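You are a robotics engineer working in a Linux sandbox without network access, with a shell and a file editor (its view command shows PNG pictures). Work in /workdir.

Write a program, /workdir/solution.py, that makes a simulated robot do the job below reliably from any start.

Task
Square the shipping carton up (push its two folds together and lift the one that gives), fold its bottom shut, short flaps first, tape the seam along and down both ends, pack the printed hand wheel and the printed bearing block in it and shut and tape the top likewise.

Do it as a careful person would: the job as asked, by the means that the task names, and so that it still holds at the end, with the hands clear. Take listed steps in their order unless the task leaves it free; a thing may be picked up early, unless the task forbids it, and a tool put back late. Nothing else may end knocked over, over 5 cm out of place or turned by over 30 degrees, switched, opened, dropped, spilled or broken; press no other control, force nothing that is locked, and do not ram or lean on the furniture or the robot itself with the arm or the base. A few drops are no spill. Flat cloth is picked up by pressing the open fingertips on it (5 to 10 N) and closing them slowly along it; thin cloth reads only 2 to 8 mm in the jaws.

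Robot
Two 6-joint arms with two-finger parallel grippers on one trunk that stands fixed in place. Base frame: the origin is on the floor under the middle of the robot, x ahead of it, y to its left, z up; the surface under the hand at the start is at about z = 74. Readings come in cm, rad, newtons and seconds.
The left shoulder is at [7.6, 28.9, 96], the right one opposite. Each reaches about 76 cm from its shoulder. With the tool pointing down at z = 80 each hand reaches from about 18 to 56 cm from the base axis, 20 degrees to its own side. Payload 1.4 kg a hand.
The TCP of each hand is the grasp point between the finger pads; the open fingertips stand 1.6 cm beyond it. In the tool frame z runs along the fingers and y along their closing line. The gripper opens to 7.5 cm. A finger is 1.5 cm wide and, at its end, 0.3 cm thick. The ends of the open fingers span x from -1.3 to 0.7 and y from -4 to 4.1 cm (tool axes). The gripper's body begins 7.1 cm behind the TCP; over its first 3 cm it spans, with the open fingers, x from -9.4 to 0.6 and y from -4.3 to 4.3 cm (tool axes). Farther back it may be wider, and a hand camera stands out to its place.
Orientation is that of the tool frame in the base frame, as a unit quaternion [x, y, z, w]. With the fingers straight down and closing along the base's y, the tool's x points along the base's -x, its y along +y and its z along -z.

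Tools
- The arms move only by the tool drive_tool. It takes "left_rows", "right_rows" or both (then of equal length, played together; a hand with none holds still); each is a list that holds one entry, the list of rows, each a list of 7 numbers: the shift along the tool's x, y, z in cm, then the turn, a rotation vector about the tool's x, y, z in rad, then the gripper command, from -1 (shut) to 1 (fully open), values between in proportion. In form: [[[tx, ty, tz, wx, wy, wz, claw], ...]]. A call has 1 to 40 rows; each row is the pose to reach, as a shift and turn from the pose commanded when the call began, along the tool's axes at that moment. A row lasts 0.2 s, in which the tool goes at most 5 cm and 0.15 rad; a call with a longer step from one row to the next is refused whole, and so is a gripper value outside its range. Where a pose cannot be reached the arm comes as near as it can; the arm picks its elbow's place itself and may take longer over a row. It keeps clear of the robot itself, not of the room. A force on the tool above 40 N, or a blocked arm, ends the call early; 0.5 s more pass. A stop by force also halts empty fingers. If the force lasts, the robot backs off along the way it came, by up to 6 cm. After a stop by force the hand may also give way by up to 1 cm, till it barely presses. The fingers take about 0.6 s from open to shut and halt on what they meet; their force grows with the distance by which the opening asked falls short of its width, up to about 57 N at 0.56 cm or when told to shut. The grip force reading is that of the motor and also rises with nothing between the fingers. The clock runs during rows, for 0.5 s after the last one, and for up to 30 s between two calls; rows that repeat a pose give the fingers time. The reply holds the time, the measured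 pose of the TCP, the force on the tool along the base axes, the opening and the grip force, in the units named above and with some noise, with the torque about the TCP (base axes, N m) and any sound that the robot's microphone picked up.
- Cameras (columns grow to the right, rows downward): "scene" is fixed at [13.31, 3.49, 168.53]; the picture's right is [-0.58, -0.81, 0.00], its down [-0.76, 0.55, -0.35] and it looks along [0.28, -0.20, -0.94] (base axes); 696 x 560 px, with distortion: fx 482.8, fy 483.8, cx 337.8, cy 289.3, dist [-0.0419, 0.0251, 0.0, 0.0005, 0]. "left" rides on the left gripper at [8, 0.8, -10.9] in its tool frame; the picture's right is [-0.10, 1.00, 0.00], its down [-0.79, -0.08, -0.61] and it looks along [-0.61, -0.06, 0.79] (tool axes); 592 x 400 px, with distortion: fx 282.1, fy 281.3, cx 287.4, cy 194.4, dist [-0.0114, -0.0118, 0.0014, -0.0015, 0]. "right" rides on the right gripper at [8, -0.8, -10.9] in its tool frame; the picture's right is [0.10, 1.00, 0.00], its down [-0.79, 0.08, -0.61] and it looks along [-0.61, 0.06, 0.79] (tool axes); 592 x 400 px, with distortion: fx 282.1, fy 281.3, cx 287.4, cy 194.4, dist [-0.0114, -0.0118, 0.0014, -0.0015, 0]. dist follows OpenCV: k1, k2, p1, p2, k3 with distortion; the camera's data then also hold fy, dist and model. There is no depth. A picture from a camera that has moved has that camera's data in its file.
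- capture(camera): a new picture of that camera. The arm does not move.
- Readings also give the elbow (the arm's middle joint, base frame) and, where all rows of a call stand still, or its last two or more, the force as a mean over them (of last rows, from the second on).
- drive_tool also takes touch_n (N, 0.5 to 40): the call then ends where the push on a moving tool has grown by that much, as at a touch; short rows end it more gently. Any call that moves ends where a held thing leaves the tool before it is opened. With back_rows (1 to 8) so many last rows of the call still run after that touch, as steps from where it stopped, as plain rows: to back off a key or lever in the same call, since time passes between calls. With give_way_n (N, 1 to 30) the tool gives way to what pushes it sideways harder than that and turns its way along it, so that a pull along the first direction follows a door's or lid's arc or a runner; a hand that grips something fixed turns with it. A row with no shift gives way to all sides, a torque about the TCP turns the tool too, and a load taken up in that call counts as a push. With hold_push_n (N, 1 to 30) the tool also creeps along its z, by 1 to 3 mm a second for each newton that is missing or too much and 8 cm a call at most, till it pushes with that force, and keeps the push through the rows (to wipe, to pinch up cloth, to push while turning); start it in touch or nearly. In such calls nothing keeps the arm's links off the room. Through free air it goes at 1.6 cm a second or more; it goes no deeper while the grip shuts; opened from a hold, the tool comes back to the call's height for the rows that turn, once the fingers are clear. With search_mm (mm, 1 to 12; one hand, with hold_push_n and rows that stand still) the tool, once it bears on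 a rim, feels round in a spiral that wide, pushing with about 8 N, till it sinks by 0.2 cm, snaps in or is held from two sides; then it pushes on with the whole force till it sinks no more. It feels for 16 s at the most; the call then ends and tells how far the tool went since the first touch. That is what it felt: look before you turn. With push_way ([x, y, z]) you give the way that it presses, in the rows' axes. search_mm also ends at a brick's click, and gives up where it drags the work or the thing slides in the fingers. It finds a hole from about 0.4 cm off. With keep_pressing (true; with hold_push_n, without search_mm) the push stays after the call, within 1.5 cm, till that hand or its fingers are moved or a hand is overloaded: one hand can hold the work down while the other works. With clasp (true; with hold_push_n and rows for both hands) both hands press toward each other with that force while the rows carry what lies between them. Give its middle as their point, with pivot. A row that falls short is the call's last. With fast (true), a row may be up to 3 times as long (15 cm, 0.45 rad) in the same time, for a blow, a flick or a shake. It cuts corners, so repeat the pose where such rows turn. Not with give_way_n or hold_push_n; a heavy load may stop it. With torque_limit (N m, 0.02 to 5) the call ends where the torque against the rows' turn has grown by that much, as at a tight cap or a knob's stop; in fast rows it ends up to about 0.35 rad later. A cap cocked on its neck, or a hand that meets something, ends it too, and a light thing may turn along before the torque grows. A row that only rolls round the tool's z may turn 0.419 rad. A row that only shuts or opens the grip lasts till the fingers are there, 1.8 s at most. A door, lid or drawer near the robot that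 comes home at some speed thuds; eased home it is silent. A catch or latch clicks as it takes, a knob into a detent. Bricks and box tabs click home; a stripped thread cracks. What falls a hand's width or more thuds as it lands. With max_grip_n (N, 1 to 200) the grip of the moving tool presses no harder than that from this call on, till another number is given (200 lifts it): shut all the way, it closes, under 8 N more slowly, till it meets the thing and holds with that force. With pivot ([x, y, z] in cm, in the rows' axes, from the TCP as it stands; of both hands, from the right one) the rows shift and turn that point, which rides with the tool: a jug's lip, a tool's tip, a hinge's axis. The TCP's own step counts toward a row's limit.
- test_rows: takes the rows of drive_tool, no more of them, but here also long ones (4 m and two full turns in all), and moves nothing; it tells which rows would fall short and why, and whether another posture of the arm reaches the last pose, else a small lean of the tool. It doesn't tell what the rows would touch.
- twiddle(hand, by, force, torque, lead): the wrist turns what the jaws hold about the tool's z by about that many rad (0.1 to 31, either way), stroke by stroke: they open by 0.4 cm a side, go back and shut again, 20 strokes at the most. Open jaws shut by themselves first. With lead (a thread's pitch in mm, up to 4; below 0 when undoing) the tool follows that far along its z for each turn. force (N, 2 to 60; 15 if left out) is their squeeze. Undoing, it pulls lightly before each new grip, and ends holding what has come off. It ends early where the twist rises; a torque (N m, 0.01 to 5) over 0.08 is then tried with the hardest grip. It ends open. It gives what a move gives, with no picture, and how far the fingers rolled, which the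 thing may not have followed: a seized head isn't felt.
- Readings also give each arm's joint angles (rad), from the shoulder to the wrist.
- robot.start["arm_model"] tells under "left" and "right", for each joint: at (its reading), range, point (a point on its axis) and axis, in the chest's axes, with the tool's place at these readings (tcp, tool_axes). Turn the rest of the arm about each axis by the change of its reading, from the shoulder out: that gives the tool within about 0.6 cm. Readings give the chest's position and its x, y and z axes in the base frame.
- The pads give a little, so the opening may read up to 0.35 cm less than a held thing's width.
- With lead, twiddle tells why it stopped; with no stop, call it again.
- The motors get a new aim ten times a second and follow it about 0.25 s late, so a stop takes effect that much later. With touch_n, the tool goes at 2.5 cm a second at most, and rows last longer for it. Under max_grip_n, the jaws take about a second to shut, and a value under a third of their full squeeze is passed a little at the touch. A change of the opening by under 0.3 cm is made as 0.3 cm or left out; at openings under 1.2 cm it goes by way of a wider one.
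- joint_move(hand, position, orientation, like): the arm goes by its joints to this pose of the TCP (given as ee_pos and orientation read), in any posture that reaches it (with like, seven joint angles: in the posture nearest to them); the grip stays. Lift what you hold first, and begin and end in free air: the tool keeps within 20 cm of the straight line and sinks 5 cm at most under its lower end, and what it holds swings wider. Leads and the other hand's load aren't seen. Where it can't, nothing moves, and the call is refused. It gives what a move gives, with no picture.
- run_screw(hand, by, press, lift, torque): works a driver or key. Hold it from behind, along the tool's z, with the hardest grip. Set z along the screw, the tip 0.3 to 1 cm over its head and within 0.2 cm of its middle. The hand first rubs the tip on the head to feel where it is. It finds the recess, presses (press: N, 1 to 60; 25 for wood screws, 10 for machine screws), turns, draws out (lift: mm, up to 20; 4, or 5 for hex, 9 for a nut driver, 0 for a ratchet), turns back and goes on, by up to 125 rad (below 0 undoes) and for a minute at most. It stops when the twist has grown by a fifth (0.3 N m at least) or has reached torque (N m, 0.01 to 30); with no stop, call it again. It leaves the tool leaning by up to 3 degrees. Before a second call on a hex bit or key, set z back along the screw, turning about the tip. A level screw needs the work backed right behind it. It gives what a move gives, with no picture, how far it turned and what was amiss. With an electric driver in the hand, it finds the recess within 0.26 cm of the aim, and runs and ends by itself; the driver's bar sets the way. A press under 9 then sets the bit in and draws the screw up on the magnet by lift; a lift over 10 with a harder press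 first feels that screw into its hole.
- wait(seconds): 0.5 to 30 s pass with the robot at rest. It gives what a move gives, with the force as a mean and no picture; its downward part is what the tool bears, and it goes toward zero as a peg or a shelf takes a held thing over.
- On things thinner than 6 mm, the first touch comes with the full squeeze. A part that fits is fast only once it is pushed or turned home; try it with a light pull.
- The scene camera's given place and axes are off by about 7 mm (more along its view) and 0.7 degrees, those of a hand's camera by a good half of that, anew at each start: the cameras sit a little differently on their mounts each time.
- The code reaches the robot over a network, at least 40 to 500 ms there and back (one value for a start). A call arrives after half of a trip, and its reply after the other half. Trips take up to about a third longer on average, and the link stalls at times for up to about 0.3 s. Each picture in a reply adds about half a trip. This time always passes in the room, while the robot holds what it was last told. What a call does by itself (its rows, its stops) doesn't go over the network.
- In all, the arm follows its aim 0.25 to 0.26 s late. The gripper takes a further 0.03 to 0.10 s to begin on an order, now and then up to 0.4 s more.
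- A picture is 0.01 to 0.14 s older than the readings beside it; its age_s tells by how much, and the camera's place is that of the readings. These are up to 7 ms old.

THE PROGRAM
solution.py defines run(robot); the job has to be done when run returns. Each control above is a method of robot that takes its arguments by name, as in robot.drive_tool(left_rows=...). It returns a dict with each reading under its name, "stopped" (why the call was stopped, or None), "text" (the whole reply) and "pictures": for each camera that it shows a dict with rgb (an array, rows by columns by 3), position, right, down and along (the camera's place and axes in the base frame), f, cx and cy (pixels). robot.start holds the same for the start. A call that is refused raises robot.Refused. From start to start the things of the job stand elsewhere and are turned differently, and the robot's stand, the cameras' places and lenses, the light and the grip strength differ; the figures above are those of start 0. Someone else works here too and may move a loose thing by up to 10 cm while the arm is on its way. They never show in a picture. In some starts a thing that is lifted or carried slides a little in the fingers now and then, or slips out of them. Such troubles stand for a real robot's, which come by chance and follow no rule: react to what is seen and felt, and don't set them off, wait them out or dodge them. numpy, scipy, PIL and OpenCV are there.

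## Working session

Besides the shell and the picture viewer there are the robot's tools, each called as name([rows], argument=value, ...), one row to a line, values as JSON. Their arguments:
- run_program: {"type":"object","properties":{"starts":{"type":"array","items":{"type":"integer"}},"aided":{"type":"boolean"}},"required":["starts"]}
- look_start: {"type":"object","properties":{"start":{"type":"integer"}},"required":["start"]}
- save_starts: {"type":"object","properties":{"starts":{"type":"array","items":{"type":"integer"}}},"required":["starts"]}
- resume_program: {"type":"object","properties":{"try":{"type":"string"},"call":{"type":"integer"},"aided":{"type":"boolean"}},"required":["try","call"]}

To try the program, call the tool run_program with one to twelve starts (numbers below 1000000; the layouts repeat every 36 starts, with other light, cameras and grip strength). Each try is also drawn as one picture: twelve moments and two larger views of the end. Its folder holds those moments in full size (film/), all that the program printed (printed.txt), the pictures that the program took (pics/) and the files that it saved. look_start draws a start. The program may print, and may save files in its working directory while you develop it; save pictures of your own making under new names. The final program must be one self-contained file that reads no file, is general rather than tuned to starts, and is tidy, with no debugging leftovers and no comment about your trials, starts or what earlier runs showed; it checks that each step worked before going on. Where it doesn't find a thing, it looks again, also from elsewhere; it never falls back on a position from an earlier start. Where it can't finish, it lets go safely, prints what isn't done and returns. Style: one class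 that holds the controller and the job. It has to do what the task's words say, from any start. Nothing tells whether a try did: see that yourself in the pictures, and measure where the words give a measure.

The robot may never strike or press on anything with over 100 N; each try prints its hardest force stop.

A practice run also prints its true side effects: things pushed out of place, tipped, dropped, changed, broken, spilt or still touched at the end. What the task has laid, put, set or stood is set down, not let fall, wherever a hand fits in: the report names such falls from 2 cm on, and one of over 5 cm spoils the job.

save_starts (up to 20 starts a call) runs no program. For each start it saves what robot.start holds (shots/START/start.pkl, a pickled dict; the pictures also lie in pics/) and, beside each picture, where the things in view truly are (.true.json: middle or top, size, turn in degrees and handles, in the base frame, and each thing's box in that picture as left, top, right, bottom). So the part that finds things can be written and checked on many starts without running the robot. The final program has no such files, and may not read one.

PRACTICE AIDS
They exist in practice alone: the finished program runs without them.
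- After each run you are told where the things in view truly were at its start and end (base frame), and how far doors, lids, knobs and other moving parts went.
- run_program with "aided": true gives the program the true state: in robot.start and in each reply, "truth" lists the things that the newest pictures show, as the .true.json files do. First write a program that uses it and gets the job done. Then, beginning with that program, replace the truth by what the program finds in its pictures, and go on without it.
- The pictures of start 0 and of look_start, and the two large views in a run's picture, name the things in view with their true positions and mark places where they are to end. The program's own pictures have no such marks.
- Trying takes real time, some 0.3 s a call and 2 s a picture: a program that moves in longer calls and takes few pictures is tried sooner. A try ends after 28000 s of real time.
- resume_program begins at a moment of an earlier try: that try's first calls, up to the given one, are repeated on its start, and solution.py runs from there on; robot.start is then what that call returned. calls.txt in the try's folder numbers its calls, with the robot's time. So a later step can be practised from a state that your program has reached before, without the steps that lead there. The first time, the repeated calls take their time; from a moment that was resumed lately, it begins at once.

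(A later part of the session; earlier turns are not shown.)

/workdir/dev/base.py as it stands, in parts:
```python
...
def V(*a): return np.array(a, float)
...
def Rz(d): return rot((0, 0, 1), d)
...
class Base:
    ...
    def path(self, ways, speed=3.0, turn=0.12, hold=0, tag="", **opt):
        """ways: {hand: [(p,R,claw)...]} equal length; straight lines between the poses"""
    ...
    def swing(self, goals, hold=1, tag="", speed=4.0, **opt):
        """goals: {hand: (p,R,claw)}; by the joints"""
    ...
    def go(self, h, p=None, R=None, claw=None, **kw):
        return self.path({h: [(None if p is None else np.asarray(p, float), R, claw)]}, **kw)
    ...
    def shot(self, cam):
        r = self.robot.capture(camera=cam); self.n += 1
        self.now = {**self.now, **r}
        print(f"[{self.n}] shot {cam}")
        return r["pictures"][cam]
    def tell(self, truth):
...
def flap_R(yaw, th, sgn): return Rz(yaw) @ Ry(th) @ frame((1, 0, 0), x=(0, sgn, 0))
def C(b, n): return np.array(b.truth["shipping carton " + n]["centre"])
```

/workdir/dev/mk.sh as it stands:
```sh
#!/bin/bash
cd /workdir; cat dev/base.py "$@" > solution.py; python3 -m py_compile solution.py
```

resume_program(try="runs/019_start27", call=60, aided=true)

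```text
start 27: the program ran to its end; ended at 194 s after 18 calls; force stops 0; side effects: post carton back bottom is still touched; picture: runs/022_start27/film.png
truly, at the start (base frame, cm): shipping carton middle [43.2, -5.5, 74.2], turned -90.0 degrees; printed hand wheel middle [33.0, 9.2, 75.5], turned 38.0 degrees; shipping carton inside top [39.0, -5.5, 81.8], turned -90.0 degrees; printed bearing block middle [57.3, 16.7, 75.7], turned 49.0 degrees; shipping carton back bottom flap middle [34.6, -20.5, 75.1], turned to 0.0 degrees (shut 90.0, open 0.0); shipping carton front bottom flap middle [34.6, -5.5, 74.2], turned to 0.0 degrees (shut 90.0, open 0.0); shipping carton left bottom flap middle [35.0, -2.5, 74.8], turned to 0.0 degrees (shut 90.0, open 0.0); shipping carton back wall middle [43.2, -20.5, 75.1], turned to 178.0 degrees (shut 90.0, open 0.0); shipping carton left wall middle [43.2, -2.5, 74.8], turned to 2.0 degrees (shut 90.0, open 0.0); shipping carton back top flap middle [51.8, -20.5, 75.1], turned to 0.0 degrees (shut 90.0, open 0.0); shipping carton front top flap middle [51.8, -5.5, 74.2], turned to 0.0 degrees (shut 90.0, open 0.0); shipping carton left top flap middle [51.4, -2.5, 74.8], turned to 0.0 degrees (shut 90.0, open 0.0); red tape gun middle [46.6, -44.1, 76.9], turned 10.0 degrees
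truly, at the end (base frame, cm): shipping carton middle [47.4, -2.3, 74.3], turned -89.0 degrees; printed hand wheel middle [32.6, 9.5, 75.5], turned 40.0 degrees; shipping carton inside top [43.2, -2.3, 81.9], turned -89.0 degrees; printed bearing block middle [57.3, 16.7, 75.7], turned 49.0 degrees; shipping carton back bottom flap middle [39.9, -10.0, 90.2], turned to -43.9 degrees (shut 90.0, open 0.0); shipping carton back wall middle [47.5, -9.9, 87.6], turned to 121.0 degrees (shut 90.0, open 0.0); shipping carton right bottom flap middle [39.3, -16.9, 80.9], turned to -0.1 degrees (shut 90.0, open 0.0); shipping carton right wall middle [47.6, -16.8, 80.9], turned to 59.0 degrees (shut 90.0, open 0.0); shipping carton left bottom flap middle [39.0, 4.4, 80.9], turned to 0.0 degrees (shut 90.0, open 0.0); shipping carton back top flap middle [56.1, -9.8, 87.6], turned to 0.0 degrees (shut 90.0, open 0.0); shipping carton front bottom flap middle [38.8, -2.4, 74.3], turned to 1.2 degrees (shut 90.0, open 0.0); shipping carton left wall middle [47.3, 4.6, 80.9], turned to 59.0 degrees (shut 90.0, open 0.0); shipping carton right top flap middle [55.8, -16.6, 80.9], turned to 0.0 degrees (shut 90.0, open 0.0); shipping carton left top flap middle [55.5, 4.7, 80.9], turned to 0.0 degrees (shut 90.0, open 0.0); shipping carton front top flap middle [56.0, -2.2, 74.4], turned to 1.3 degrees (shut 90.0, open 0.0); carton leaflet middle [76.6, -15.0, 87.3], turned -90.0 degrees
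truly, parts that move: shipping carton back bottom flap turns from 90 (shut) to 0 (open) degrees: 0 at the start, -85.6 to 6.3 on the way, -43.9 at the end; shipping carton front bottom flap turns from 90 (shut) to 0 (open) degrees: 0 at the start, 0 to 1.6 on the way, 1.2 at the end; shipping carton left bottom flap turns from 90 (shut) to 0 (open) degrees: 0 at the start, 0 to 0 on the way, 0 at the end; shipping carton back wall turns from 90 (shut) to 0 (open) degrees: 178 at the start, 97.9 to 178 on the way, 121 at the end; shipping carton left wall turns from 90 (shut) to 0 (open) degrees: 2 at the start, 2 to 82.1 on the way, 59 at the end; shipping carton back top flap turns from 90 (shut) to 0 (open) degrees: 0 at the start, 0 to 0 on the way, 0 at the end; shipping carton front top flap turns from 90 (shut) to 0 (open) degrees: 0 at the start, 0 to 3.8 on the way, 1.3 at the end; shipping carton left top flap turns from 90 (shut) to 0 (open) degrees: 0 at the start, 0 to 0 on the way, 0 at the end
72 lW=72 b_b=-21 r_b=-0 l_b=0 f_b=1 b_t=0 r_t=-0 l_t=0 f_t=1 red tape gun@[46.6, -44.1, 76.9] y10.0 t0
[9] bend 85 t=141.8 
    r p=[42.58 -8.31 93.26] e=[ 0.52  0.56 -1.32] er=[-1.8  1.3  1.4] F=[-2.6 -3.3  0.6] w=0.31 g=29.8
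      truth: C@[48.2, -4.6, 74.2] y-94.0 t0 bW=112 rW=68 lW=68 b_b=-86 r_b=-0 l_b=0 f_b=1 b_t=0 r_t=-0 l_t=0 f_t=1 red tape gun@[46.6, -44.1, 76.9] y10.0 t0
[10]  t=144.8 
    r p=[38.75 -8.34 91.59] e=[ 0.42  0.27 -0.84] er=[-0.4  0.9  0.5] F=[0.  0.1 3.2] w=0.28 g=29.5
      truth: C@[48.2, -4.0, 74.2] y-91.0 t1 bW=114 rW=66 lW=66 b_b=-37 r_b=-0 l_b=0 f_b=1 b_t=0 r_t=-0 l_t=0 f_t=1 red tape gun@[46.6, -44.1, 76.9] y10.0 t0
[11] free t=147.0 
    r p=[38.47 -8.24 91.12] e=[ 0.14  0.37 -1.31] er=[-1.5  2.5  2.1] F=[ 0.9 -1.   0.3] w=6.05 g=0.0
      truth: C@[48.2, -4.0, 74.2] y-91.0 t0 bW=114 rW=66 lW=66 b_b=-37 r_b=-0 l_b=0 f_b=1 b_t=0 r_t=-0 l_t=0 f_t=1 red tape gun@[46.6, -44.1, 76.9] y10.0 t0
[12]  t=151.0 
    r p=[38.58 -8.19 91.28] e=[ 0.25  0.42 -1.15] er=[-1.2  2.   1.9] F=[-0.1 -1.   0.8] w=0.28 g=30.0
      truth: C@[47.5, -2.7, 74.4] y-90.0 t1 bW=121 rW=59 lW=59 b_b=-38 r_b=-0 l_b=0 f_b=1 b_t=0 r_t=-0 l_t=0 f_t=1 red tape gun@[46.6, -44.1, 76.9] y10.0 t0
[13] bend 85 t=154.0 
    r p=[42.58 -8.14 93.22] e=[ 0.52  0.73 -1.36] er=[-1.7  1.3  2.4] F=[0.7 0.3 0.1] w=0.28 g=30.1
      truth: C@[46.9, -2.4, 74.8] y-92.0 t5 bW=120 rW=60 lW=60 b_b=-82 r_b=-0 l_b=0 f_b=1 b_t=0 r_t=0 l_t=0 f_t=4
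[13] wait t=184.5 
    r p=[42.56 -8.17 93.18] e=[ 0.5  0.7 -1.4] er=[-1.7  1.5  2.4] F=[-0.1 -0.6  0.3] w=0.28 g=30.7
      truth: C@[46.9, -2.4, 74.8] y-92.0 t5 bW=121 rW=59 lW=59 b_b=-82 r_b=-0 l_b=0 f_b=1 b_t=0 r_t=0 l_t=0 f_t=4
[14]  t=187.3 
    r p=[38.78 -8.07 91.37] e=[ 0.18  0.56 -1.41] er=[-0.4  2.8  2. ] F=[1.1 2.5 0.5] w=0.28 g=29.6
      truth: C@[47.4, -2.4, 74.2] y-90.0 t0 bW=121 rW=59 lW=59 b_b=-44 r_b=-0 l_b=0 f_b=1 b_t=0 r_t=0 l_t=0 f_t=1 red tape gun@[46.6, -44.1, 76.9] y10.0 t0
[15] free t=189.5 
    r p=[38.76 -8.16 91.4 ] e=[ 0.16  0.47 -1.38] er=[-1.6  2.9  2.3] F=[-0.7 -1.   0.1] w=5.99 g=0.0
      truth: C@[47.4, -2.4, 74.2] y-90.0 t0 bW=120 rW=60 lW=60 b_b=-44 r_b=-0 l_b=0 f_b=1 b_t=0 r_t=0 l_t=0 f_t=1 red tape gun@[46.6, -44.1, 76.9] y10.0 t0
[16]  t=193.7 
    r p=[38.8  -8.22 91.5 ] e=[ 0.2   0.41 -1.28] er=[-1.4  2.8  2. ] F=[-0.1  0.   0.2] w=0.28 g=30.3
      truth: C@[47.4, -2.3, 74.3] y-89.0 t1 bW=121 rW=59 lW=59 b_b=-44 r_b=-0 l_b=0 f_b=1 b_t=0 r_t=0 l_t=0 f_t=1 red tape gun@[46.6, -44.1, 76.9] y10.0 t0
```

```bash
cd /workdir; cat $(ls -d runs/* | tail -1)/printed.txt | cut -c1-130 | head -30
```

```text
[1] bend 45 t=89.5 
    r p=[39.85 -7.99 92.96] e=[ 0.95  0.66 -0.15] er=[-0.2 -1.6  0.3] F=[-2.6 -2.5  5.4] w=0.34 g=31.8
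      truth: C@[47.6, -6.7, 74.4] y-93.0 t2 bW=98 rW=82 lW=82 b_b=-39 r_b=-0 l_b=0 f_b=1 b_t=0 r_t=-0 l_t=0 f_t=2 red tape gun@[46
[2]  t=91.6 
    r p=[37.75 -8.64 90.72] e=[ 0.16 -0.08 -0.1 ] er=[ 1.1 -0.5 -0.6] F=[ 0.8 -0.1  4.1] w=0.31 g=30.0
      truth: C@[48.0, -6.4, 74.3] y-93.0 t2 bW=102 rW=78 lW=78 b_b=-15 r_b=-0 l_b=0 f_b=2 b_t=0 r_t=-0 l_t=0 f_t=1 red tape gun@[4
[3] free t=93.8 
    r p=[37.56 -8.35 89.67] e=[-0.03  0.21 -1.15] er=[-1.3  2.1  1.8] F=[-0.2 -1.2 -0.5] w=6.05 g=0.0
      truth: C@[48.1, -6.4, 74.2] y-93.0 t0 bW=102 rW=78 lW=78 b_b=-15 r_b=-0 l_b=0 f_b=1 b_t=0 r_t=-0 l_t=0 f_t=1 red tape gun@[4
[4]  t=97.8 
    r p=[37.74 -8.57 90.69] e=[ 0.15 -0.01 -0.13] er=[ 0.9 -0.5 -0.5] F=[-0.2 -0.9  3.2] w=0.31 g=28.9
      truth: C@[48.1, -6.4, 74.3] y-93.0 t1 bW=104 rW=76 lW=76 b_b=-15 r_b=-0 l_b=0 f_b=1 b_t=0 r_t=-0 l_t=0 f_t=1 red tape gun@[4
[5] bend 45 t=99.8 
    r p=[39.86 -8.02 92.87] e=[ 0.96  0.63 -0.24] er=[-0.3 -1.2  0.4] F=[-1.7 -2.2  3.3] w=0.31 g=30.0
      truth: C@[48.2, -6.3, 74.3] y-93.0 t1 bW=103 rW=77 lW=77 b_b=-41 r_b=-0 l_b=0 f_b=1 b_t=0 r_t=-0 l_t=0 f_t=1 red tape gun@[4
[5] wait t=130.3 
    r p=[39.83 -8.05 92.8 ] e=[ 0.93  0.6  -0.31] er=[-0.3 -1.   0.3] F=[-1.2 -0.9  3. ] w=0.31 g=29.9
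      truth: C@[48.3, -6.2, 74.2] y-93.0 t1 bW=103 rW=77 lW=77 b_b=-42 r_b=-0 l_b=0 f_b=1 b_t=0 r_t=-0 l_t=0 f_t=1 red tape gun@[4
[6]  t=132.5 
    r p=[37.98 -8.53 91.04] e=[ 0.26  0.04 -0.2 ] er=[ 0.6 -0.3 -0.1] F=[-0.1 -0.8  5.7] w=0.31 g=28.5
      truth: C@[48.2, -6.0, 74.3] y-92.0 t1 bW=105 rW=75 lW=75 b_b=-20 r_b=-0 l_b=0 f_b=1 b_t=0 r_t=-0 l_t=0 f_t=1 red tape gun@[4
[7] free t=134.9 
    r p=[37.71 -8.45 90.04] e=[-0.01  0.12 -1.2 ] er=[-1.9  2.4  1.8] F=[ 0.1 -1.1  0.5] w=5.99 g=0.1
      truth: C@[48.2, -6.0, 74.2] y-92.0 t0 bW=105 rW=75 lW=75 b_b=-20 r_b=-0 l_b=0 f_b=1 b_t=0 r_t=-0 l_t=0 f_t=1 red tape gun@[4
[8]  t=138.9 
    r p=[38.02 -8.36 90.96] e=[ 0.3   0.21 -0.28] er=[ 0.6 -0.   0.2] F=[ 0.4 -1.5  3.4] w=0.31 g=29.3
      truth: C@[48.2, -5.6, 74.3] y-92.0 t1 bW=108 rW=72 lW=72 b_b=-21 r_b=-0 l_b=0 f_b=1 b_t=0 r_t=-0 l_t=0 f_t=1 red tape gun@[4
[9] bend 85 t=141.8 
    r p=[42.58 -8.31 93.26] e=[ 0.52  0.56 -1.32] er=[-1.8  1.3  1.4] F=[-2.6 -3.3  0.6] w=0.31 g=29.8
      truth: C@[48.2, -4.6, 74.2] y-94.0 t0 bW=112 rW=68 lW=68 b_b=-86 r_b=-0 l_b=0 f_b=1 b_t=0 r_t=-0 l_t=0 f_t=1 red tape gun@[4
```

```bash
cd /workdir; cat > dev/e8.py <<'EOF'
def run(robot):
    b = Base(robot); b.shot("scene"); b.tell(b.now["truth"])
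    yaw=b.truth["shipping carton"]["yaw"]+90; ex=Rz(yaw)@V(1,0,0); ey=Rz(yaw)@V(0,1,0)
    H=C(b,"back wall")-4.8*ex-4*ey
    def hold(H,a,claw=-1,yaw=yaw,r=5.1):
        R=flap_R(yaw,a,-1); return (H-r*R[:,2],R,claw)
    b.go("left", b.aim["left"][0]+V(0,8,12))
    b.go("right", b.aim["right"][0]+V(0,-2,4))
    b.swing({"right":(V(32,-22,101),flap_R(yaw,30,-1),0.5)})
    b.swing({"right":(V(26,H[1],99),flap_R(yaw,18,-1),0.5)})
    p=hold(H,12,.5)
    b.path({"right":[(p[0]-6*ex,flap_R(yaw,14,-1),.5),p]},speed=2,hold=1)
    b.go("right", claw=-1, hold=5, max_grip_n=30)
    H1=V(51,-13,91.2)
    b.path({"right":[hold(H+V(1,0,4),22),hold(V(46,-13,95),50,yaw=0),hold(H1+V(-3,0,4),74,yaw=0)]},speed=1.5,turn=.08,hold=1)
    b.path({"right":[hold(H1+V(-1.5,0,2),76,yaw=0),hold(H1,78,yaw=0),hold(H1,80,yaw=0)]},speed=1,hold=1); b.shot("scene")
EOF
dev/mk.sh dev/e8.py; tail -1 runs/021_start27/calls.txt
```

```text
33 142.4 s wait
```

resume_program(try="runs/021_start27", call=33, aided=true)

```text
start 27: the program ran to its end; ended at 164 s after 10 calls; force stops 0; side effects: post carton back bottom is still touched; picture: runs/023_start27/film.png
truly, at the start (base frame, cm): shipping carton middle [43.2, -5.5, 74.2], turned -90.0 degrees; printed hand wheel middle [33.0, 9.2, 75.5], turned 38.0 degrees; shipping carton inside top [39.0, -5.5, 81.8], turned -90.0 degrees; printed bearing block middle [57.3, 16.7, 75.7], turned 49.0 degrees; shipping carton back bottom flap middle [34.6, -20.5, 75.1], turned to 0.0 degrees (shut 90.0, open 0.0); shipping carton front bottom flap middle [34.6, -5.5, 74.2], turned to 0.0 degrees (shut 90.0, open 0.0); shipping carton left bottom flap middle [35.0, -2.5, 74.8], turned to 0.0 degrees (shut 90.0, open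 0.0); shipping carton back wall middle [43.2, -20.5, 75.1], turned to 178.0 degrees (shut 90.0, open 0.0); shipping carton left wall middle [43.2, -2.5, 74.8], turned to 2.0 degrees (shut 90.0, open 0.0); shipping carton back top flap middle [51.8, -20.5, 75.1], turned to 0.0 degrees (shut 90.0, open 0.0); shipping carton front top flap middle [51.8, -5.5, 74.2], turned to 0.0 degrees (shut 90.0, open 0.0); shipping carton left top flap middle [51.4, -2.5, 74.8], turned to 0.0 degrees (shut 90.0, open 0.0); red tape gun middle [46.6, -44.1, 76.9], turned 10.0 degrees
truly, at the end (base frame, cm): shipping carton middle [35.7, -9.0, 86.4], turned -91.0 degrees; printed hand wheel middle [33.0, 9.2, 75.5], turned 38.0 degrees; shipping carton inside top [43.2, -9.1, 90.9], turned -91.0 degrees; printed bearing block middle [57.3, 16.7, 75.7], turned 49.0 degrees; shipping carton back bottom flap middle [50.4, -8.8, 95.6], turned to 6.2 degrees (shut 90.0, open 0.0); shipping carton right bottom flap middle [42.9, -19.5, 95.0], turned to 0.0 degrees (shut 90.0, open 0.0); shipping carton back wall middle [51.1, -8.8, 87.0], turned to 88.3 degrees (shut 90.0, open 0.0); shipping carton right wall middle [43.2, -19.6, 86.7], turned to 91.7 degrees (shut 90.0, open 0.0); shipping carton front bottom flap middle [35.4, -9.0, 95.1], turned to 0.3 degrees (shut 90.0, open 0.0); shipping carton left bottom flap middle [43.3, 1.8, 94.9], turned to -0.0 degrees (shut 90.0, open 0.0); shipping carton left wall middle [43.6, 1.8, 86.6], turned to 91.7 degrees (shut 90.0, open 0.0); shipping carton back top flap middle [51.4, -8.8, 78.3], turned to 0.0 degrees (shut 90.0, open 0.0); shipping carton right top flap middle [43.5, -19.6, 78.5], turned to 0.0 degrees (shut 90.0, open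 0.0); shipping carton left top flap middle [43.9, 1.7, 78.4], turned to -0.0 degrees (shut 90.0, open 0.0); shipping carton front top flap middle [36.2, -9.0, 77.8], turned to 2.6 degrees (shut 90.0, open 0.0); carton leaflet middle [76.6, -15.0, 87.3], turned -90.0 degrees
truly, parts that move: shipping carton back bottom flap turns from 90 (shut) to 0 (open) degrees: 0 at the start, -9 to 6.2 on the way, 6.2 at the end; shipping carton front bottom flap turns from 90 (shut) to 0 (open) degrees: 0 at the start, 0 to 0.3 on the way, 0.3 at the end; shipping carton left bottom flap turns from 90 (shut) to 0 (open) degrees: 0 at the start, 0 to 0 on the way, -0 at the end; shipping carton back wall turns from 90 (shut) to 0 (open) degrees: 178 at the start, 45 to 178 on the way, 88.3 at the end; shipping carton left wall turns from 90 (shut) to 0 (open) degrees: 2 at the start, 2 to 135 on the way, 91.7 at the end; shipping carton back top flap turns from 90 (shut) to 0 (open) degrees: 0 at the start, 0 to 0 on the way, 0 at the end; shipping carton front top flap turns from 90 (shut) to 0 (open) degrees: 0 at the start, 0 to 2.6 on the way, 2.6 at the end; shipping carton left top flap turns from 90 (shut) to 0 (open) degrees: 0 at the start, 0 to 0 on the way, -0 at the end
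[1] shot scene
      truth: C@[43.3, -8.0, 74.2] y-94.0 t0 lW=93 rW=93 bW=87 l_b=-0 r_b=0 f_b=0 b_b=0 l_t=-0 r_t=0 b_t=0 red tape gun@[46.6, -44.1, 76.9] y10.0 t0
[2]  t=144.3 
    l p=[42.48 19.28 92.74] e=[-0.13  0.06 -0.14] er=[0.1 0.2 0.1] F=[ 0.3 -0.8 -0.2] w=0.0 g=44.3
      truth: C@[43.3, -8.0, 74.2] y-94.0 t0 rW=93 lW=93 bW=87 r_b=0 l_b=-0 b_b=0 f_b=0 r_t=0 l_t=-0 b_t=0 red tape gun@[46.6, -44.1, 76.9] y10.0 t0
[3]  t=145.3 
    r p=[ 42.45 -29.2   99.16] e=[-0.09 -0.01  0.06] er=[0. 0. 0.] F=[-4.2  1.9 -0.7] w=0.0 g=44.1
      truth: C@[43.3, -8.0, 74.2] y-94.0 t0 lW=93 rW=93 bW=87 l_b=-0 r_b=0 b_b=0 f_b=0 r_t=0 l_t=-0 b_t=0 red tape gun@[46.6, -44.1, 76.9] y10.0 t0
[4]  t=149.7 
    r p=[ 31.91 -22.02 101.  ] e=[-0.09 -0.02  0.  ] er=[ 0.1  0.3 -0.1] F=[ 0.3  0.6 -0.3] w=5.6 g=0.1
      truth: C@[43.3, -8.0, 74.2] y-94.0 t0 lW=93 rW=93 bW=87 r_b=0 b_b=0 l_b=-0 f_b=0 l_t=-0 r_t=0 b_t=0 red tape gun@[46.6, -44.1, 76.9] y10.0 t0
[5]  t=151.3 
    r p=[ 25.76 -10.96  98.95] e=[-0.24 -0.   -0.05] er=[0.1 0.2 0.2] F=[ 1.7 -4.   0.2] w=5.6 g=0.1
      truth: C@[43.3, -8.0, 74.2] y-94.0 t0 lW=93 bW=87 rW=93 b_b=0 l_b=-0 r_b=0 f_b=0 l_t=-0 b_t=0 r_t=0 red tape gun@[46.6, -44.1, 76.9] y10.0 t0
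[6]  t=153.7 
    r p=[ 33.25 -10.67  90.62] e=[-0.11 -0.06  0.06] er=[ 0.1 -0.2  0. ] F=[ 0.1 -0.3 -1.7] w=5.6 g=0.1
      truth: C@[43.3, -8.0, 74.2] y-94.0 t0 bW=87 rW=93 lW=93 b_b=0 r_b=0 f_b=0 l_b=-0 b_t=0 r_t=0 l_t=-0 red tape gun@[46.6, -44.1, 76.9] y10.0 t0
[7]  t=157.4 
    r p=[ 33.26 -10.65  90.9 ] e=[-0.1  -0.04  0.34] er=[ 1.9 -1.3 -0.8] F=[ 1.5 -0.5  0.8] w=0.31 g=28.7
      truth: C@[43.3, -7.9, 74.2] y-95.0 t1 bW=88 rW=92 lW=92 b_b=-9 r_b=0 f_b=0 l_b=-0 b_t=0 r_t=0 l_t=-0 red tape gun@[46.6, -44.1, 76.9] y10.0 t0
[8]  t=161.6 
    r p=[ 46.42 -13.14 100.14] e=[-0.17 -0.14  0.04] er=[-0.1 -0.  -0. ] F=[-5.7 -3.1 -4. ] w=0.28 g=28.5
      truth: C@[34.0, -8.8, 86.7] y-90.0 t74 bW=92 rW=88 lW=88 b_b=-1 r_b=0 f_b=0 l_b=-0 b_t=0 r_t=0 l_t=-0 red tape gun@[46.6, -44.1, 76.9] y10.0 t0
[9]  t=163.8 
    r p=[ 50.19 -12.8   96.37] e=[0.08 0.2  0.15] er=[ 0.8 -0.7 -0.4] F=[-4.  -2.1  0.1] w=0.28 g=28.3
      truth: C@[35.7, -9.0, 86.4] y-91.0 t88 bW=88 rW=92 lW=92 b_b=6 r_b=0 f_b=0 l_b=-0 b_t=0 r_t=0 l_t=-0 red tape gun@[46.6, -44.1, 76.9] y10.0 t0
[10] shot scene
```

```bash
cd /workdir; ls; ls dev; cat dev/base.py; cat dev/e8.py; cat dev/mk.sh dev/show.sh
```

```text
__pycache__
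dev
pics
runs
shots
solution.py
start0
base.py
e1.py
e2.py
e2b.py
e2c.py
e2d.py
e3.py
e3b.py
e3c.py
e4.py
e5.py
e6.py
e7.py
e8.py
last.py
mk.sh
mont.py
s1.py
s2.py
s3.py
s4.py
show.sh
top.py
import numpy as np, cv2, pickle
from scipy.spatial.transform import Rotation as Rot
np.set_printoptions(precision=2, suppress=True, linewidth=160)
HANDS = ("left", "right")
SIDE = {"left": 1.0, "right": -1.0}
LO = np.array([-2.583, -1.536, 0.035, -1.536, 0.035, -2.059])
HI = np.array([3.019, 2.059, 3.054, 1.536, 3.107, 2.059])
def V(*a): return np.array(a, float)
def unit(v):
    v = np.asarray(v, float); return v / np.linalg.norm(v)
def rot(axis, deg): return Rot.from_rotvec(unit(axis) * np.radians(deg)).as_matrix()
def Rz(d): return rot((0, 0, 1), d)
def Ry(d): return rot((0, 1, 0), d)
def Rx(d): return rot((1, 0, 0), d)
def frame(z, x=None, y=None):
    z = unit(z)
    if x is not None:
        x = np.asarray(x, float); x = unit(x - z * (x @ z)); y = np.cross(z, x)
    else:
        y = np.asarray(y, float); y = unit(y - z * (y @ z)); x = np.cross(y, z)
    return np.column_stack([x, y, z])
DOWN = frame((0, 0, -1), x=(-1, 0, 0))
def ik(hand, p, R):
    """joint angles and margin (rad) to the limits; negative when out of reach"""
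    M = np.diag([1, -SIDE[hand], 1.0])
    p = M @ p; R = M @ R @ np.diag([1, -SIDE[hand], 1.0])
    w = p - 4.4 * R[:, 0] - 16.63 * R[:, 2] - V(6, -30, 96)
    q1 = np.arctan2(w[1], w[0])
    A = Rz(-np.degrees(q1)) @ R
    z = A[:, 2]
    q5 = np.pi / 2 - np.arcsin(np.clip(z[1], -1, 1))
    best = None
    th0 = np.arctan2(-z[2], z[0])
    th = th0 if th0 > -np.pi / 2 else th0 + 2 * np.pi
    B = (Ry(np.degrees(th)) @ Rz(90 - np.degrees(q5))).T @ A
    q6 = np.arctan2(B[2, 1], B[1, 1])
    r = np.hypot(w[0], w[1]) - 2.0 - 7.4 * np.cos(th); h = w[2] + 7.4 * np.sin(th)
    a, b = 26.4, np.hypot(24.5, 6.0); d = np.hypot(r, h)
    c = (d * d - a * a - b * b) / (2 * a * b)
    bend = np.arccos(np.clip(c, -1, 1))
    q2 = np.arctan2(r, h) - np.arctan2(b * np.sin(bend), a + b * np.cos(bend))
    q3 = bend + np.arctan2(6.0, 24.5)
    q4 = th - q2 - (q3 - np.pi / 2)
    q = V(q1, q2, q3, q4, q5, q6)
    m = min((q - LO).min(), (HI - q).min(), (a + b - d) / 10)
    return q, m
def fk(hand, q):
    s = -SIDE[hand]; M = np.diag([1, s, 1.0]); D = np.degrees(q)
    R = Rz(D[0]); pts = [V(6, -30, 96)]; p = pts[0] + R @ V(2, 0, 0); pts.append(p)
    R = R @ Ry(D[1]); p = p + R @ V(0, 0, 26.4); pts.append(p)
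    R = R @ Ry(D[2] - 90); p = p + R @ V(24.5, 0, 6); pts.append(p)
    R = R @ Ry(D[3]); p = p + R @ V(7.4, 0, 0); pts.append(p)
    R = R @ Rz(90 - D[4]) @ Rx(D[5]) @ np.array([[0, 0, 1], [0, 1, 0], [-1, 0, 0.]])
    p = p + R @ V(4.4, 0, 16.63)
    return M @ p, M @ R @ M, np.array(pts) @ M
def camR(hand):
    s = SIDE[hand]
    return frame((-0.61, -0.06 * s, 0.79), x=(-0.10 * s, 1, 0)), V(8, 0.8 * s, -10.9)
def look_pose(hand, eye, target, right):
    Rc, pc = camR(hand)
    R = frame(np.asarray(target, float) - eye, x=right) @ Rc.T
    return np.asarray(eye, float) - R @ pc, R

class Base:
    def __init__(self, robot):
        self.robot = robot
        self.now = robot.start
        self.aim = {h: self.pose(h) for h in HANDS}
        self.claw = {h: self.now[h + "_width"] / 3.75 - 1 for h in HANDS}
        self.claw = {h: -1.0 if self.now[h + "_grasp_force"] > 5 else float(np.clip(c, -1, 1)) for h, c in self.claw.items()}
        self.n = 0; self.parts = False
    def pose(self, h):
        return np.array(self.now[h + "_ee_pos"], float), Rot.from_quat(self.now[h + "_orientation"]).as_matrix()
    def force(self, h): return np.array(self.now[h + "_wrist_force"], float)
    def joints(self, h): return np.delete(np.array(self.now[h + "_joint angles"], float), 2)
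    def log(self, tag="", hands=HANDS):
        s = f"[{self.n}] {tag} t={self.now['time_s']} {'STOP '+self.now['stopped'][:110] if self.now['stopped'] else ''}"
        for h in hands:
            p, R = self.pose(h); pa, Ra = self.aim[h]
            s += f"\n    {h[0]} p={p} e={p-pa} er={np.degrees(Rot.from_matrix(R@Ra.T).as_rotvec()).round(1)} F={self.force(h)} w={self.now[h+'_width']} g={self.now[h+'_grasp_force']}"
            open("stiff.txt","a").write(" ".join(map(str,[h,int(bool(self.now["stopped"])),*ik(h,pa,Ra)[0],*self.joints(h),*self.force(h),*self.now[h+"_ft_torque"]]))+"\n")
        extra = [l for l in self.now["text"].split("\n") if l and l != self.now["stopped"] and not l.startswith(("left_", "right_", "time_s", "chest", "pictures")) and "joints allow" not in l]
        print(s, *extra)
        if "truth" in self.now: self.tell(self.now["truth"])
    def path(self, ways, speed=3.0, turn=0.12, hold=0, tag="", **opt):
        """ways: {hand: [(p,R,claw)...]} equal length; straight lines between the poses"""
        cur = {h: (*self.aim[h], self.claw[h]) for h in ways}
        rows = {h: [] for h in ways}
        for k in range(len(next(iter(ways.values())))):
            nxt = {h: tuple(c if w is None else w for w, c in zip((list(ways[h][k]) + [None] * 3)[:3], cur[h])) for h in ways}
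            dr = {h: Rot.from_matrix(cur[h][1].T @ nxt[h][1]).as_rotvec() for h in ways}
            n = int(max(1, *[np.ceil(max(np.linalg.norm(nxt[h][0] - cur[h][0]) / speed, np.linalg.norm(dr[h]) / turn)) for h in ways]))
            for h in ways:
                for i in range(1, n + 1):
                    f = i / n
                    rows[h].append((cur[h][0] + f * (nxt[h][0] - cur[h][0]), cur[h][1] @ Rot.from_rotvec(f * dr[h]).as_matrix(), cur[h][2] + f * (nxt[h][2] - cur[h][2])))
            cur = nxt
        for h in ways: rows[h] += [rows[h][-1]] * hold
        return self.play(rows, tag, **opt)
    def play(self, rows, tag="", **opt):
        for h in rows:
            m = min(ik(h, p, R)[1] for p, R, c in rows[h])
            if m < 0: print("!! out of reach", h, tag, round(m, 3))
        total = len(next(iter(rows.values())))
        for a in range(0, total, 40):
            arg = {}
            for h in rows:
                p0, R0 = self.aim[h]
                arg[h + "_rows"] = [[[*map(float, R0.T @ (p - p0)), *map(float, Rot.from_matrix(R0.T @ R).as_rotvec()), float(c)] for p, R, c in rows[h][a:a + 40]]]
            self.now = self.robot.drive_tool(**arg, **opt); self.n += 1
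            for h in rows:
                p, R, c = rows[h][a:a + 40][-1]
                self.aim[h] = (p, R); self.claw[h] = c
            self.log(tag, rows)
            if self.now["stopped"] or "out of reach" in self.now["text"]:
                for h in rows: self.aim[h] = self.pose(h)
                return False
        return True
    def swing(self, goals, hold=1, tag="", speed=4.0, **opt):
        """goals: {hand: (p,R,claw)}; by the joints"""
        qs = {h: (np.clip(ik(h, *self.aim[h])[0], LO + .02, HI - .02), ik(h, g[0], g[1])[0]) for h, g in goals.items()}
        for h, g in goals.items():
            if ik(h, g[0], g[1])[1] < 0: print("!! swing goal out of reach", h, ik(h, g[0], g[1]))
        for n in range(1, 200):
            rows = {}; ok = True
            for h, (a, b) in qs.items():
                b = np.clip(b, LO + .02, HI - .02)
                c = self.claw[h] if len(goals[h]) < 3 or goals[h][2] is None else goals[h][2]
                rows[h] = [(*fk(h, a + (b - a) * i / n)[:2], c) for i in range(1, n + 1)]
                prev = self.aim[h]
                for r in rows[h]:
                    if np.linalg.norm(r[0] - prev[0]) > speed or Rot.from_matrix(prev[1].T @ r[1]).magnitude() > 0.14: ok = False; break
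                    prev = r
            if ok: break
        for h in rows: rows[h] += [rows[h][-1]] * hold
        return self.play(rows, tag, **opt)
    def go(self, h, p=None, R=None, claw=None, **kw):
        return self.path({h: [(None if p is None else np.asarray(p, float), R, claw)]}, **kw)
    def jm(self, h, p, R):
        q, m = ik(h, p, R)
        print("jm", h, p, q, round(m, 2))
        self.now = self.robot.joint_move(hand=h, position=list(map(float, p)), orientation=list(map(float, Rot.from_matrix(R).as_quat()))); self.n += 1
        self.aim[h] = (np.asarray(p, float), R); self.log("jm")
    def shot(self, cam):
        r = self.robot.capture(camera=cam); self.n += 1
        self.now = {**self.now, **r}
        print(f"[{self.n}] shot {cam}")
        return r["pictures"][cam]
    def tell(self, truth):
        things = truth["things"] if isinstance(truth, dict) else truth
        self.truth = {t["name"]: t for t in things}
        s = []
        for t in things:
            n = t["name"].replace("shipping carton", "C")
            if "now" in t: s.append("".join(w[0] for w in n[2:].split()) .replace("w","W").replace("bf","_b").replace("tf","_t")+f"={t['now']:.0f}")
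            elif "centre" in t and (n == "C" or "gun" in n or "printed" in n and self.parts): s.append(f"{n}@{t['centre']} y{t.get('yaw')} t{t.get('tilt')}")
        print("      truth:", " ".join(sorted(s,key=lambda x:(x[0]!="C","@" in x, x[1:3]))))
TIP = V(-0.3, 0, 1.6)
def at(tip, R, claw=None, off=TIP): return (np.asarray(tip, float) - R @ off, R, claw)
def jac(h, q):
    p0, R0, _ = fk(h, q); J = np.zeros((6, 6))
    for i in range(6):
        d = q.copy(); d[i] += 1e-5; p, R, _ = fk(h, d)
        J[:3, i] = (p - p0) / 1e-3; J[3:, i] = Rot.from_matrix(R @ R0.T).as_rotvec() / 1e-5
    return J
STIFF = V(370, 400, 400, 11, 11, 11)
def lean(h, pose, F, T=(0, 0, 0)):
    """the command that makes the tool push with F at this pose"""
    q = ik(h, pose[0], pose[1])[0]
    dq = jac(h, q).T @ np.r_[F, T] / STIFF
    return (*fk(h, q + dq)[:2], *pose[2:])
def project(pic, P):
    d = np.asarray(P, float) - pic["position"]
    z = d @ pic["along"]; x = d @ pic["right"] / z; y = d @ pic["down"] / z
    k1, k2, p1, p2, k3 = pic["dist"]; r = x * x + y * y; g = 1 + r * (k1 + r * (k2 + r * k3))
    return np.stack([pic["cx"] + pic["f"] * (x * g + 2 * p1 * x * y + p2 * (r + 2 * x * x)), pic["cy"] + pic["fy"] * (y * g + p1 * (r + 2 * y * y) + 2 * p2 * x * y)], -1)
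def rectify(pic, o, ex, ey, nx, ny, res=0.1):
    i, j = np.meshgrid(np.arange(nx), np.arange(ny))
    uv = project(pic, o + i[..., None] * res * ex + j[..., None] * res * ey).astype(np.float32)
    return cv2.remap(pic["rgb"], uv[..., 0], uv[..., 1], cv2.INTER_CUBIC)
def loadpic(f):
    import json
    p = {k: (np.array(v) if isinstance(v, list) else v) for k, v in json.load(open(f[:-4] + ".json")).items()}
    p["rgb"] = cv2.imread(f)[:, :, ::-1].copy(); return p
ROLLER = V(14.15, -5.05, 0)
def grip_frame(phi): return Ry(-phi) @ DOWN
def gun_R(az, delta): return Rz(az) @ Ry(delta) @ Rx(90)
def gun_tool(roller, G, grip, phi): return (np.asarray(roller, float) + G @ (grip - ROLLER), G @ grip_frame(phi))
def gun_cmd(roller, G, grip, phi, F=(0, 0, 0)):
    p, R = gun_tool(roller, G, grip, phi); W = V(0, 0, 4.3); F = np.asarray(F, float)
    T = np.cross(G @ (V(1.5, 0, 0) - grip) / 100, W) + np.cross(G @ (ROLLER - grip) / 100, F)
    return lean("right", (p, R), W + F, T)
def roller_of(pose, grip, phi):
    G = pose[1] @ grip_frame(phi).T
    return pose[0] + G @ (ROLLER - grip)
def clasp_R(h, th, al=50, sgn=-1):
    s = SIDE[h]
    return Ry(th) @ frame(V(np.cos(np.radians(al)), -s * np.sin(np.radians(al)), 0), y=V(0, 0, sgn * s))
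def clasp(c, yaw, th, gap, F=0, claw=0.4, al=50):
    out = {}
    for h in HANDS:
        n = Rz(yaw) @ V(0, SIDE[h], 0)
        pose = at(c + n * (10.85 + gap), Rz(yaw) @ clasp_R(h, th, al), claw, off=V(0.3, 0, 1.6))
        out[h] = lean(h, pose, -n * F + V(0, 0, 0.5 * (F > 0)), np.cross(pose[1] @ TIP / 100, -n * F))
    return out
def seq(l): return {h: [d[h] for d in l] for h in l[0]}
def box_centre(b):
    return np.mean([b.truth["shipping carton " + n]["centre"] for n in ("left wall", "right wall")], 0)
def pinch(c, yaw, th, claw, al=0, half=10.7):
    return {h: (c + Rz(yaw) @ V(0, SIDE[h] * half, 0), Rz(yaw) @ Ry(th) @ Rz(-SIDE[h] * al) @ Ry(-90) @ DOWN, claw) for h in HANDS}
def flap_R(yaw, th, sgn): return Rz(yaw) @ Ry(th) @ frame((1, 0, 0), x=(0, sgn, 0))
def C(b, n): return np.array(b.truth["shipping carton " + n]["centre"])
def run(robot):
    b = Base(robot); b.shot("scene"); b.tell(b.now["truth"])
    yaw=b.truth["shipping carton"]["yaw"]+90; ex=Rz(yaw)@V(1,0,0); ey=Rz(yaw)@V(0,1,0)
    H=C(b,"back wall")-4.8*ex-4*ey
    def hold(H,a,claw=-1,yaw=yaw,r=5.1):
        R=flap_R(yaw,a,-1); return (H-r*R[:,2],R,claw)
    b.go("left", b.aim["left"][0]+V(0,8,12))
    b.go("right", b.aim["right"][0]+V(0,-2,4))
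    b.swing({"right":(V(32,-22,101),flap_R(yaw,30,-1),0.5)})
    b.swing({"right":(V(26,H[1],99),flap_R(yaw,18,-1),0.5)})
    p=hold(H,12,.5)
    b.path({"right":[(p[0]-6*ex,flap_R(yaw,14,-1),.5),p]},speed=2,hold=1)
    b.go("right", claw=-1, hold=5, max_grip_n=30)
    H1=V(51,-13,91.2)
    b.path({"right":[hold(H+V(1,0,4),22),hold(V(46,-13,95),50,yaw=0),hold(H1+V(-3,0,4),74,yaw=0)]},speed=1.5,turn=.08,hold=1)
    b.path({"right":[hold(H1+V(-1.5,0,2),76,yaw=0),hold(H1,78,yaw=0),hold(H1,80,yaw=0)]},speed=1,hold=1); b.shot("scene")
#!/bin/bash
cd /workdir; cat dev/base.py "$@" > solution.py; python3 -m py_compile solution.py
#!/bin/bash
# show.sh n cols scale [gain]
cd /workdir; python3 dev/last.py $1 $2 $3 ${4:-1.3} >/dev/null
```

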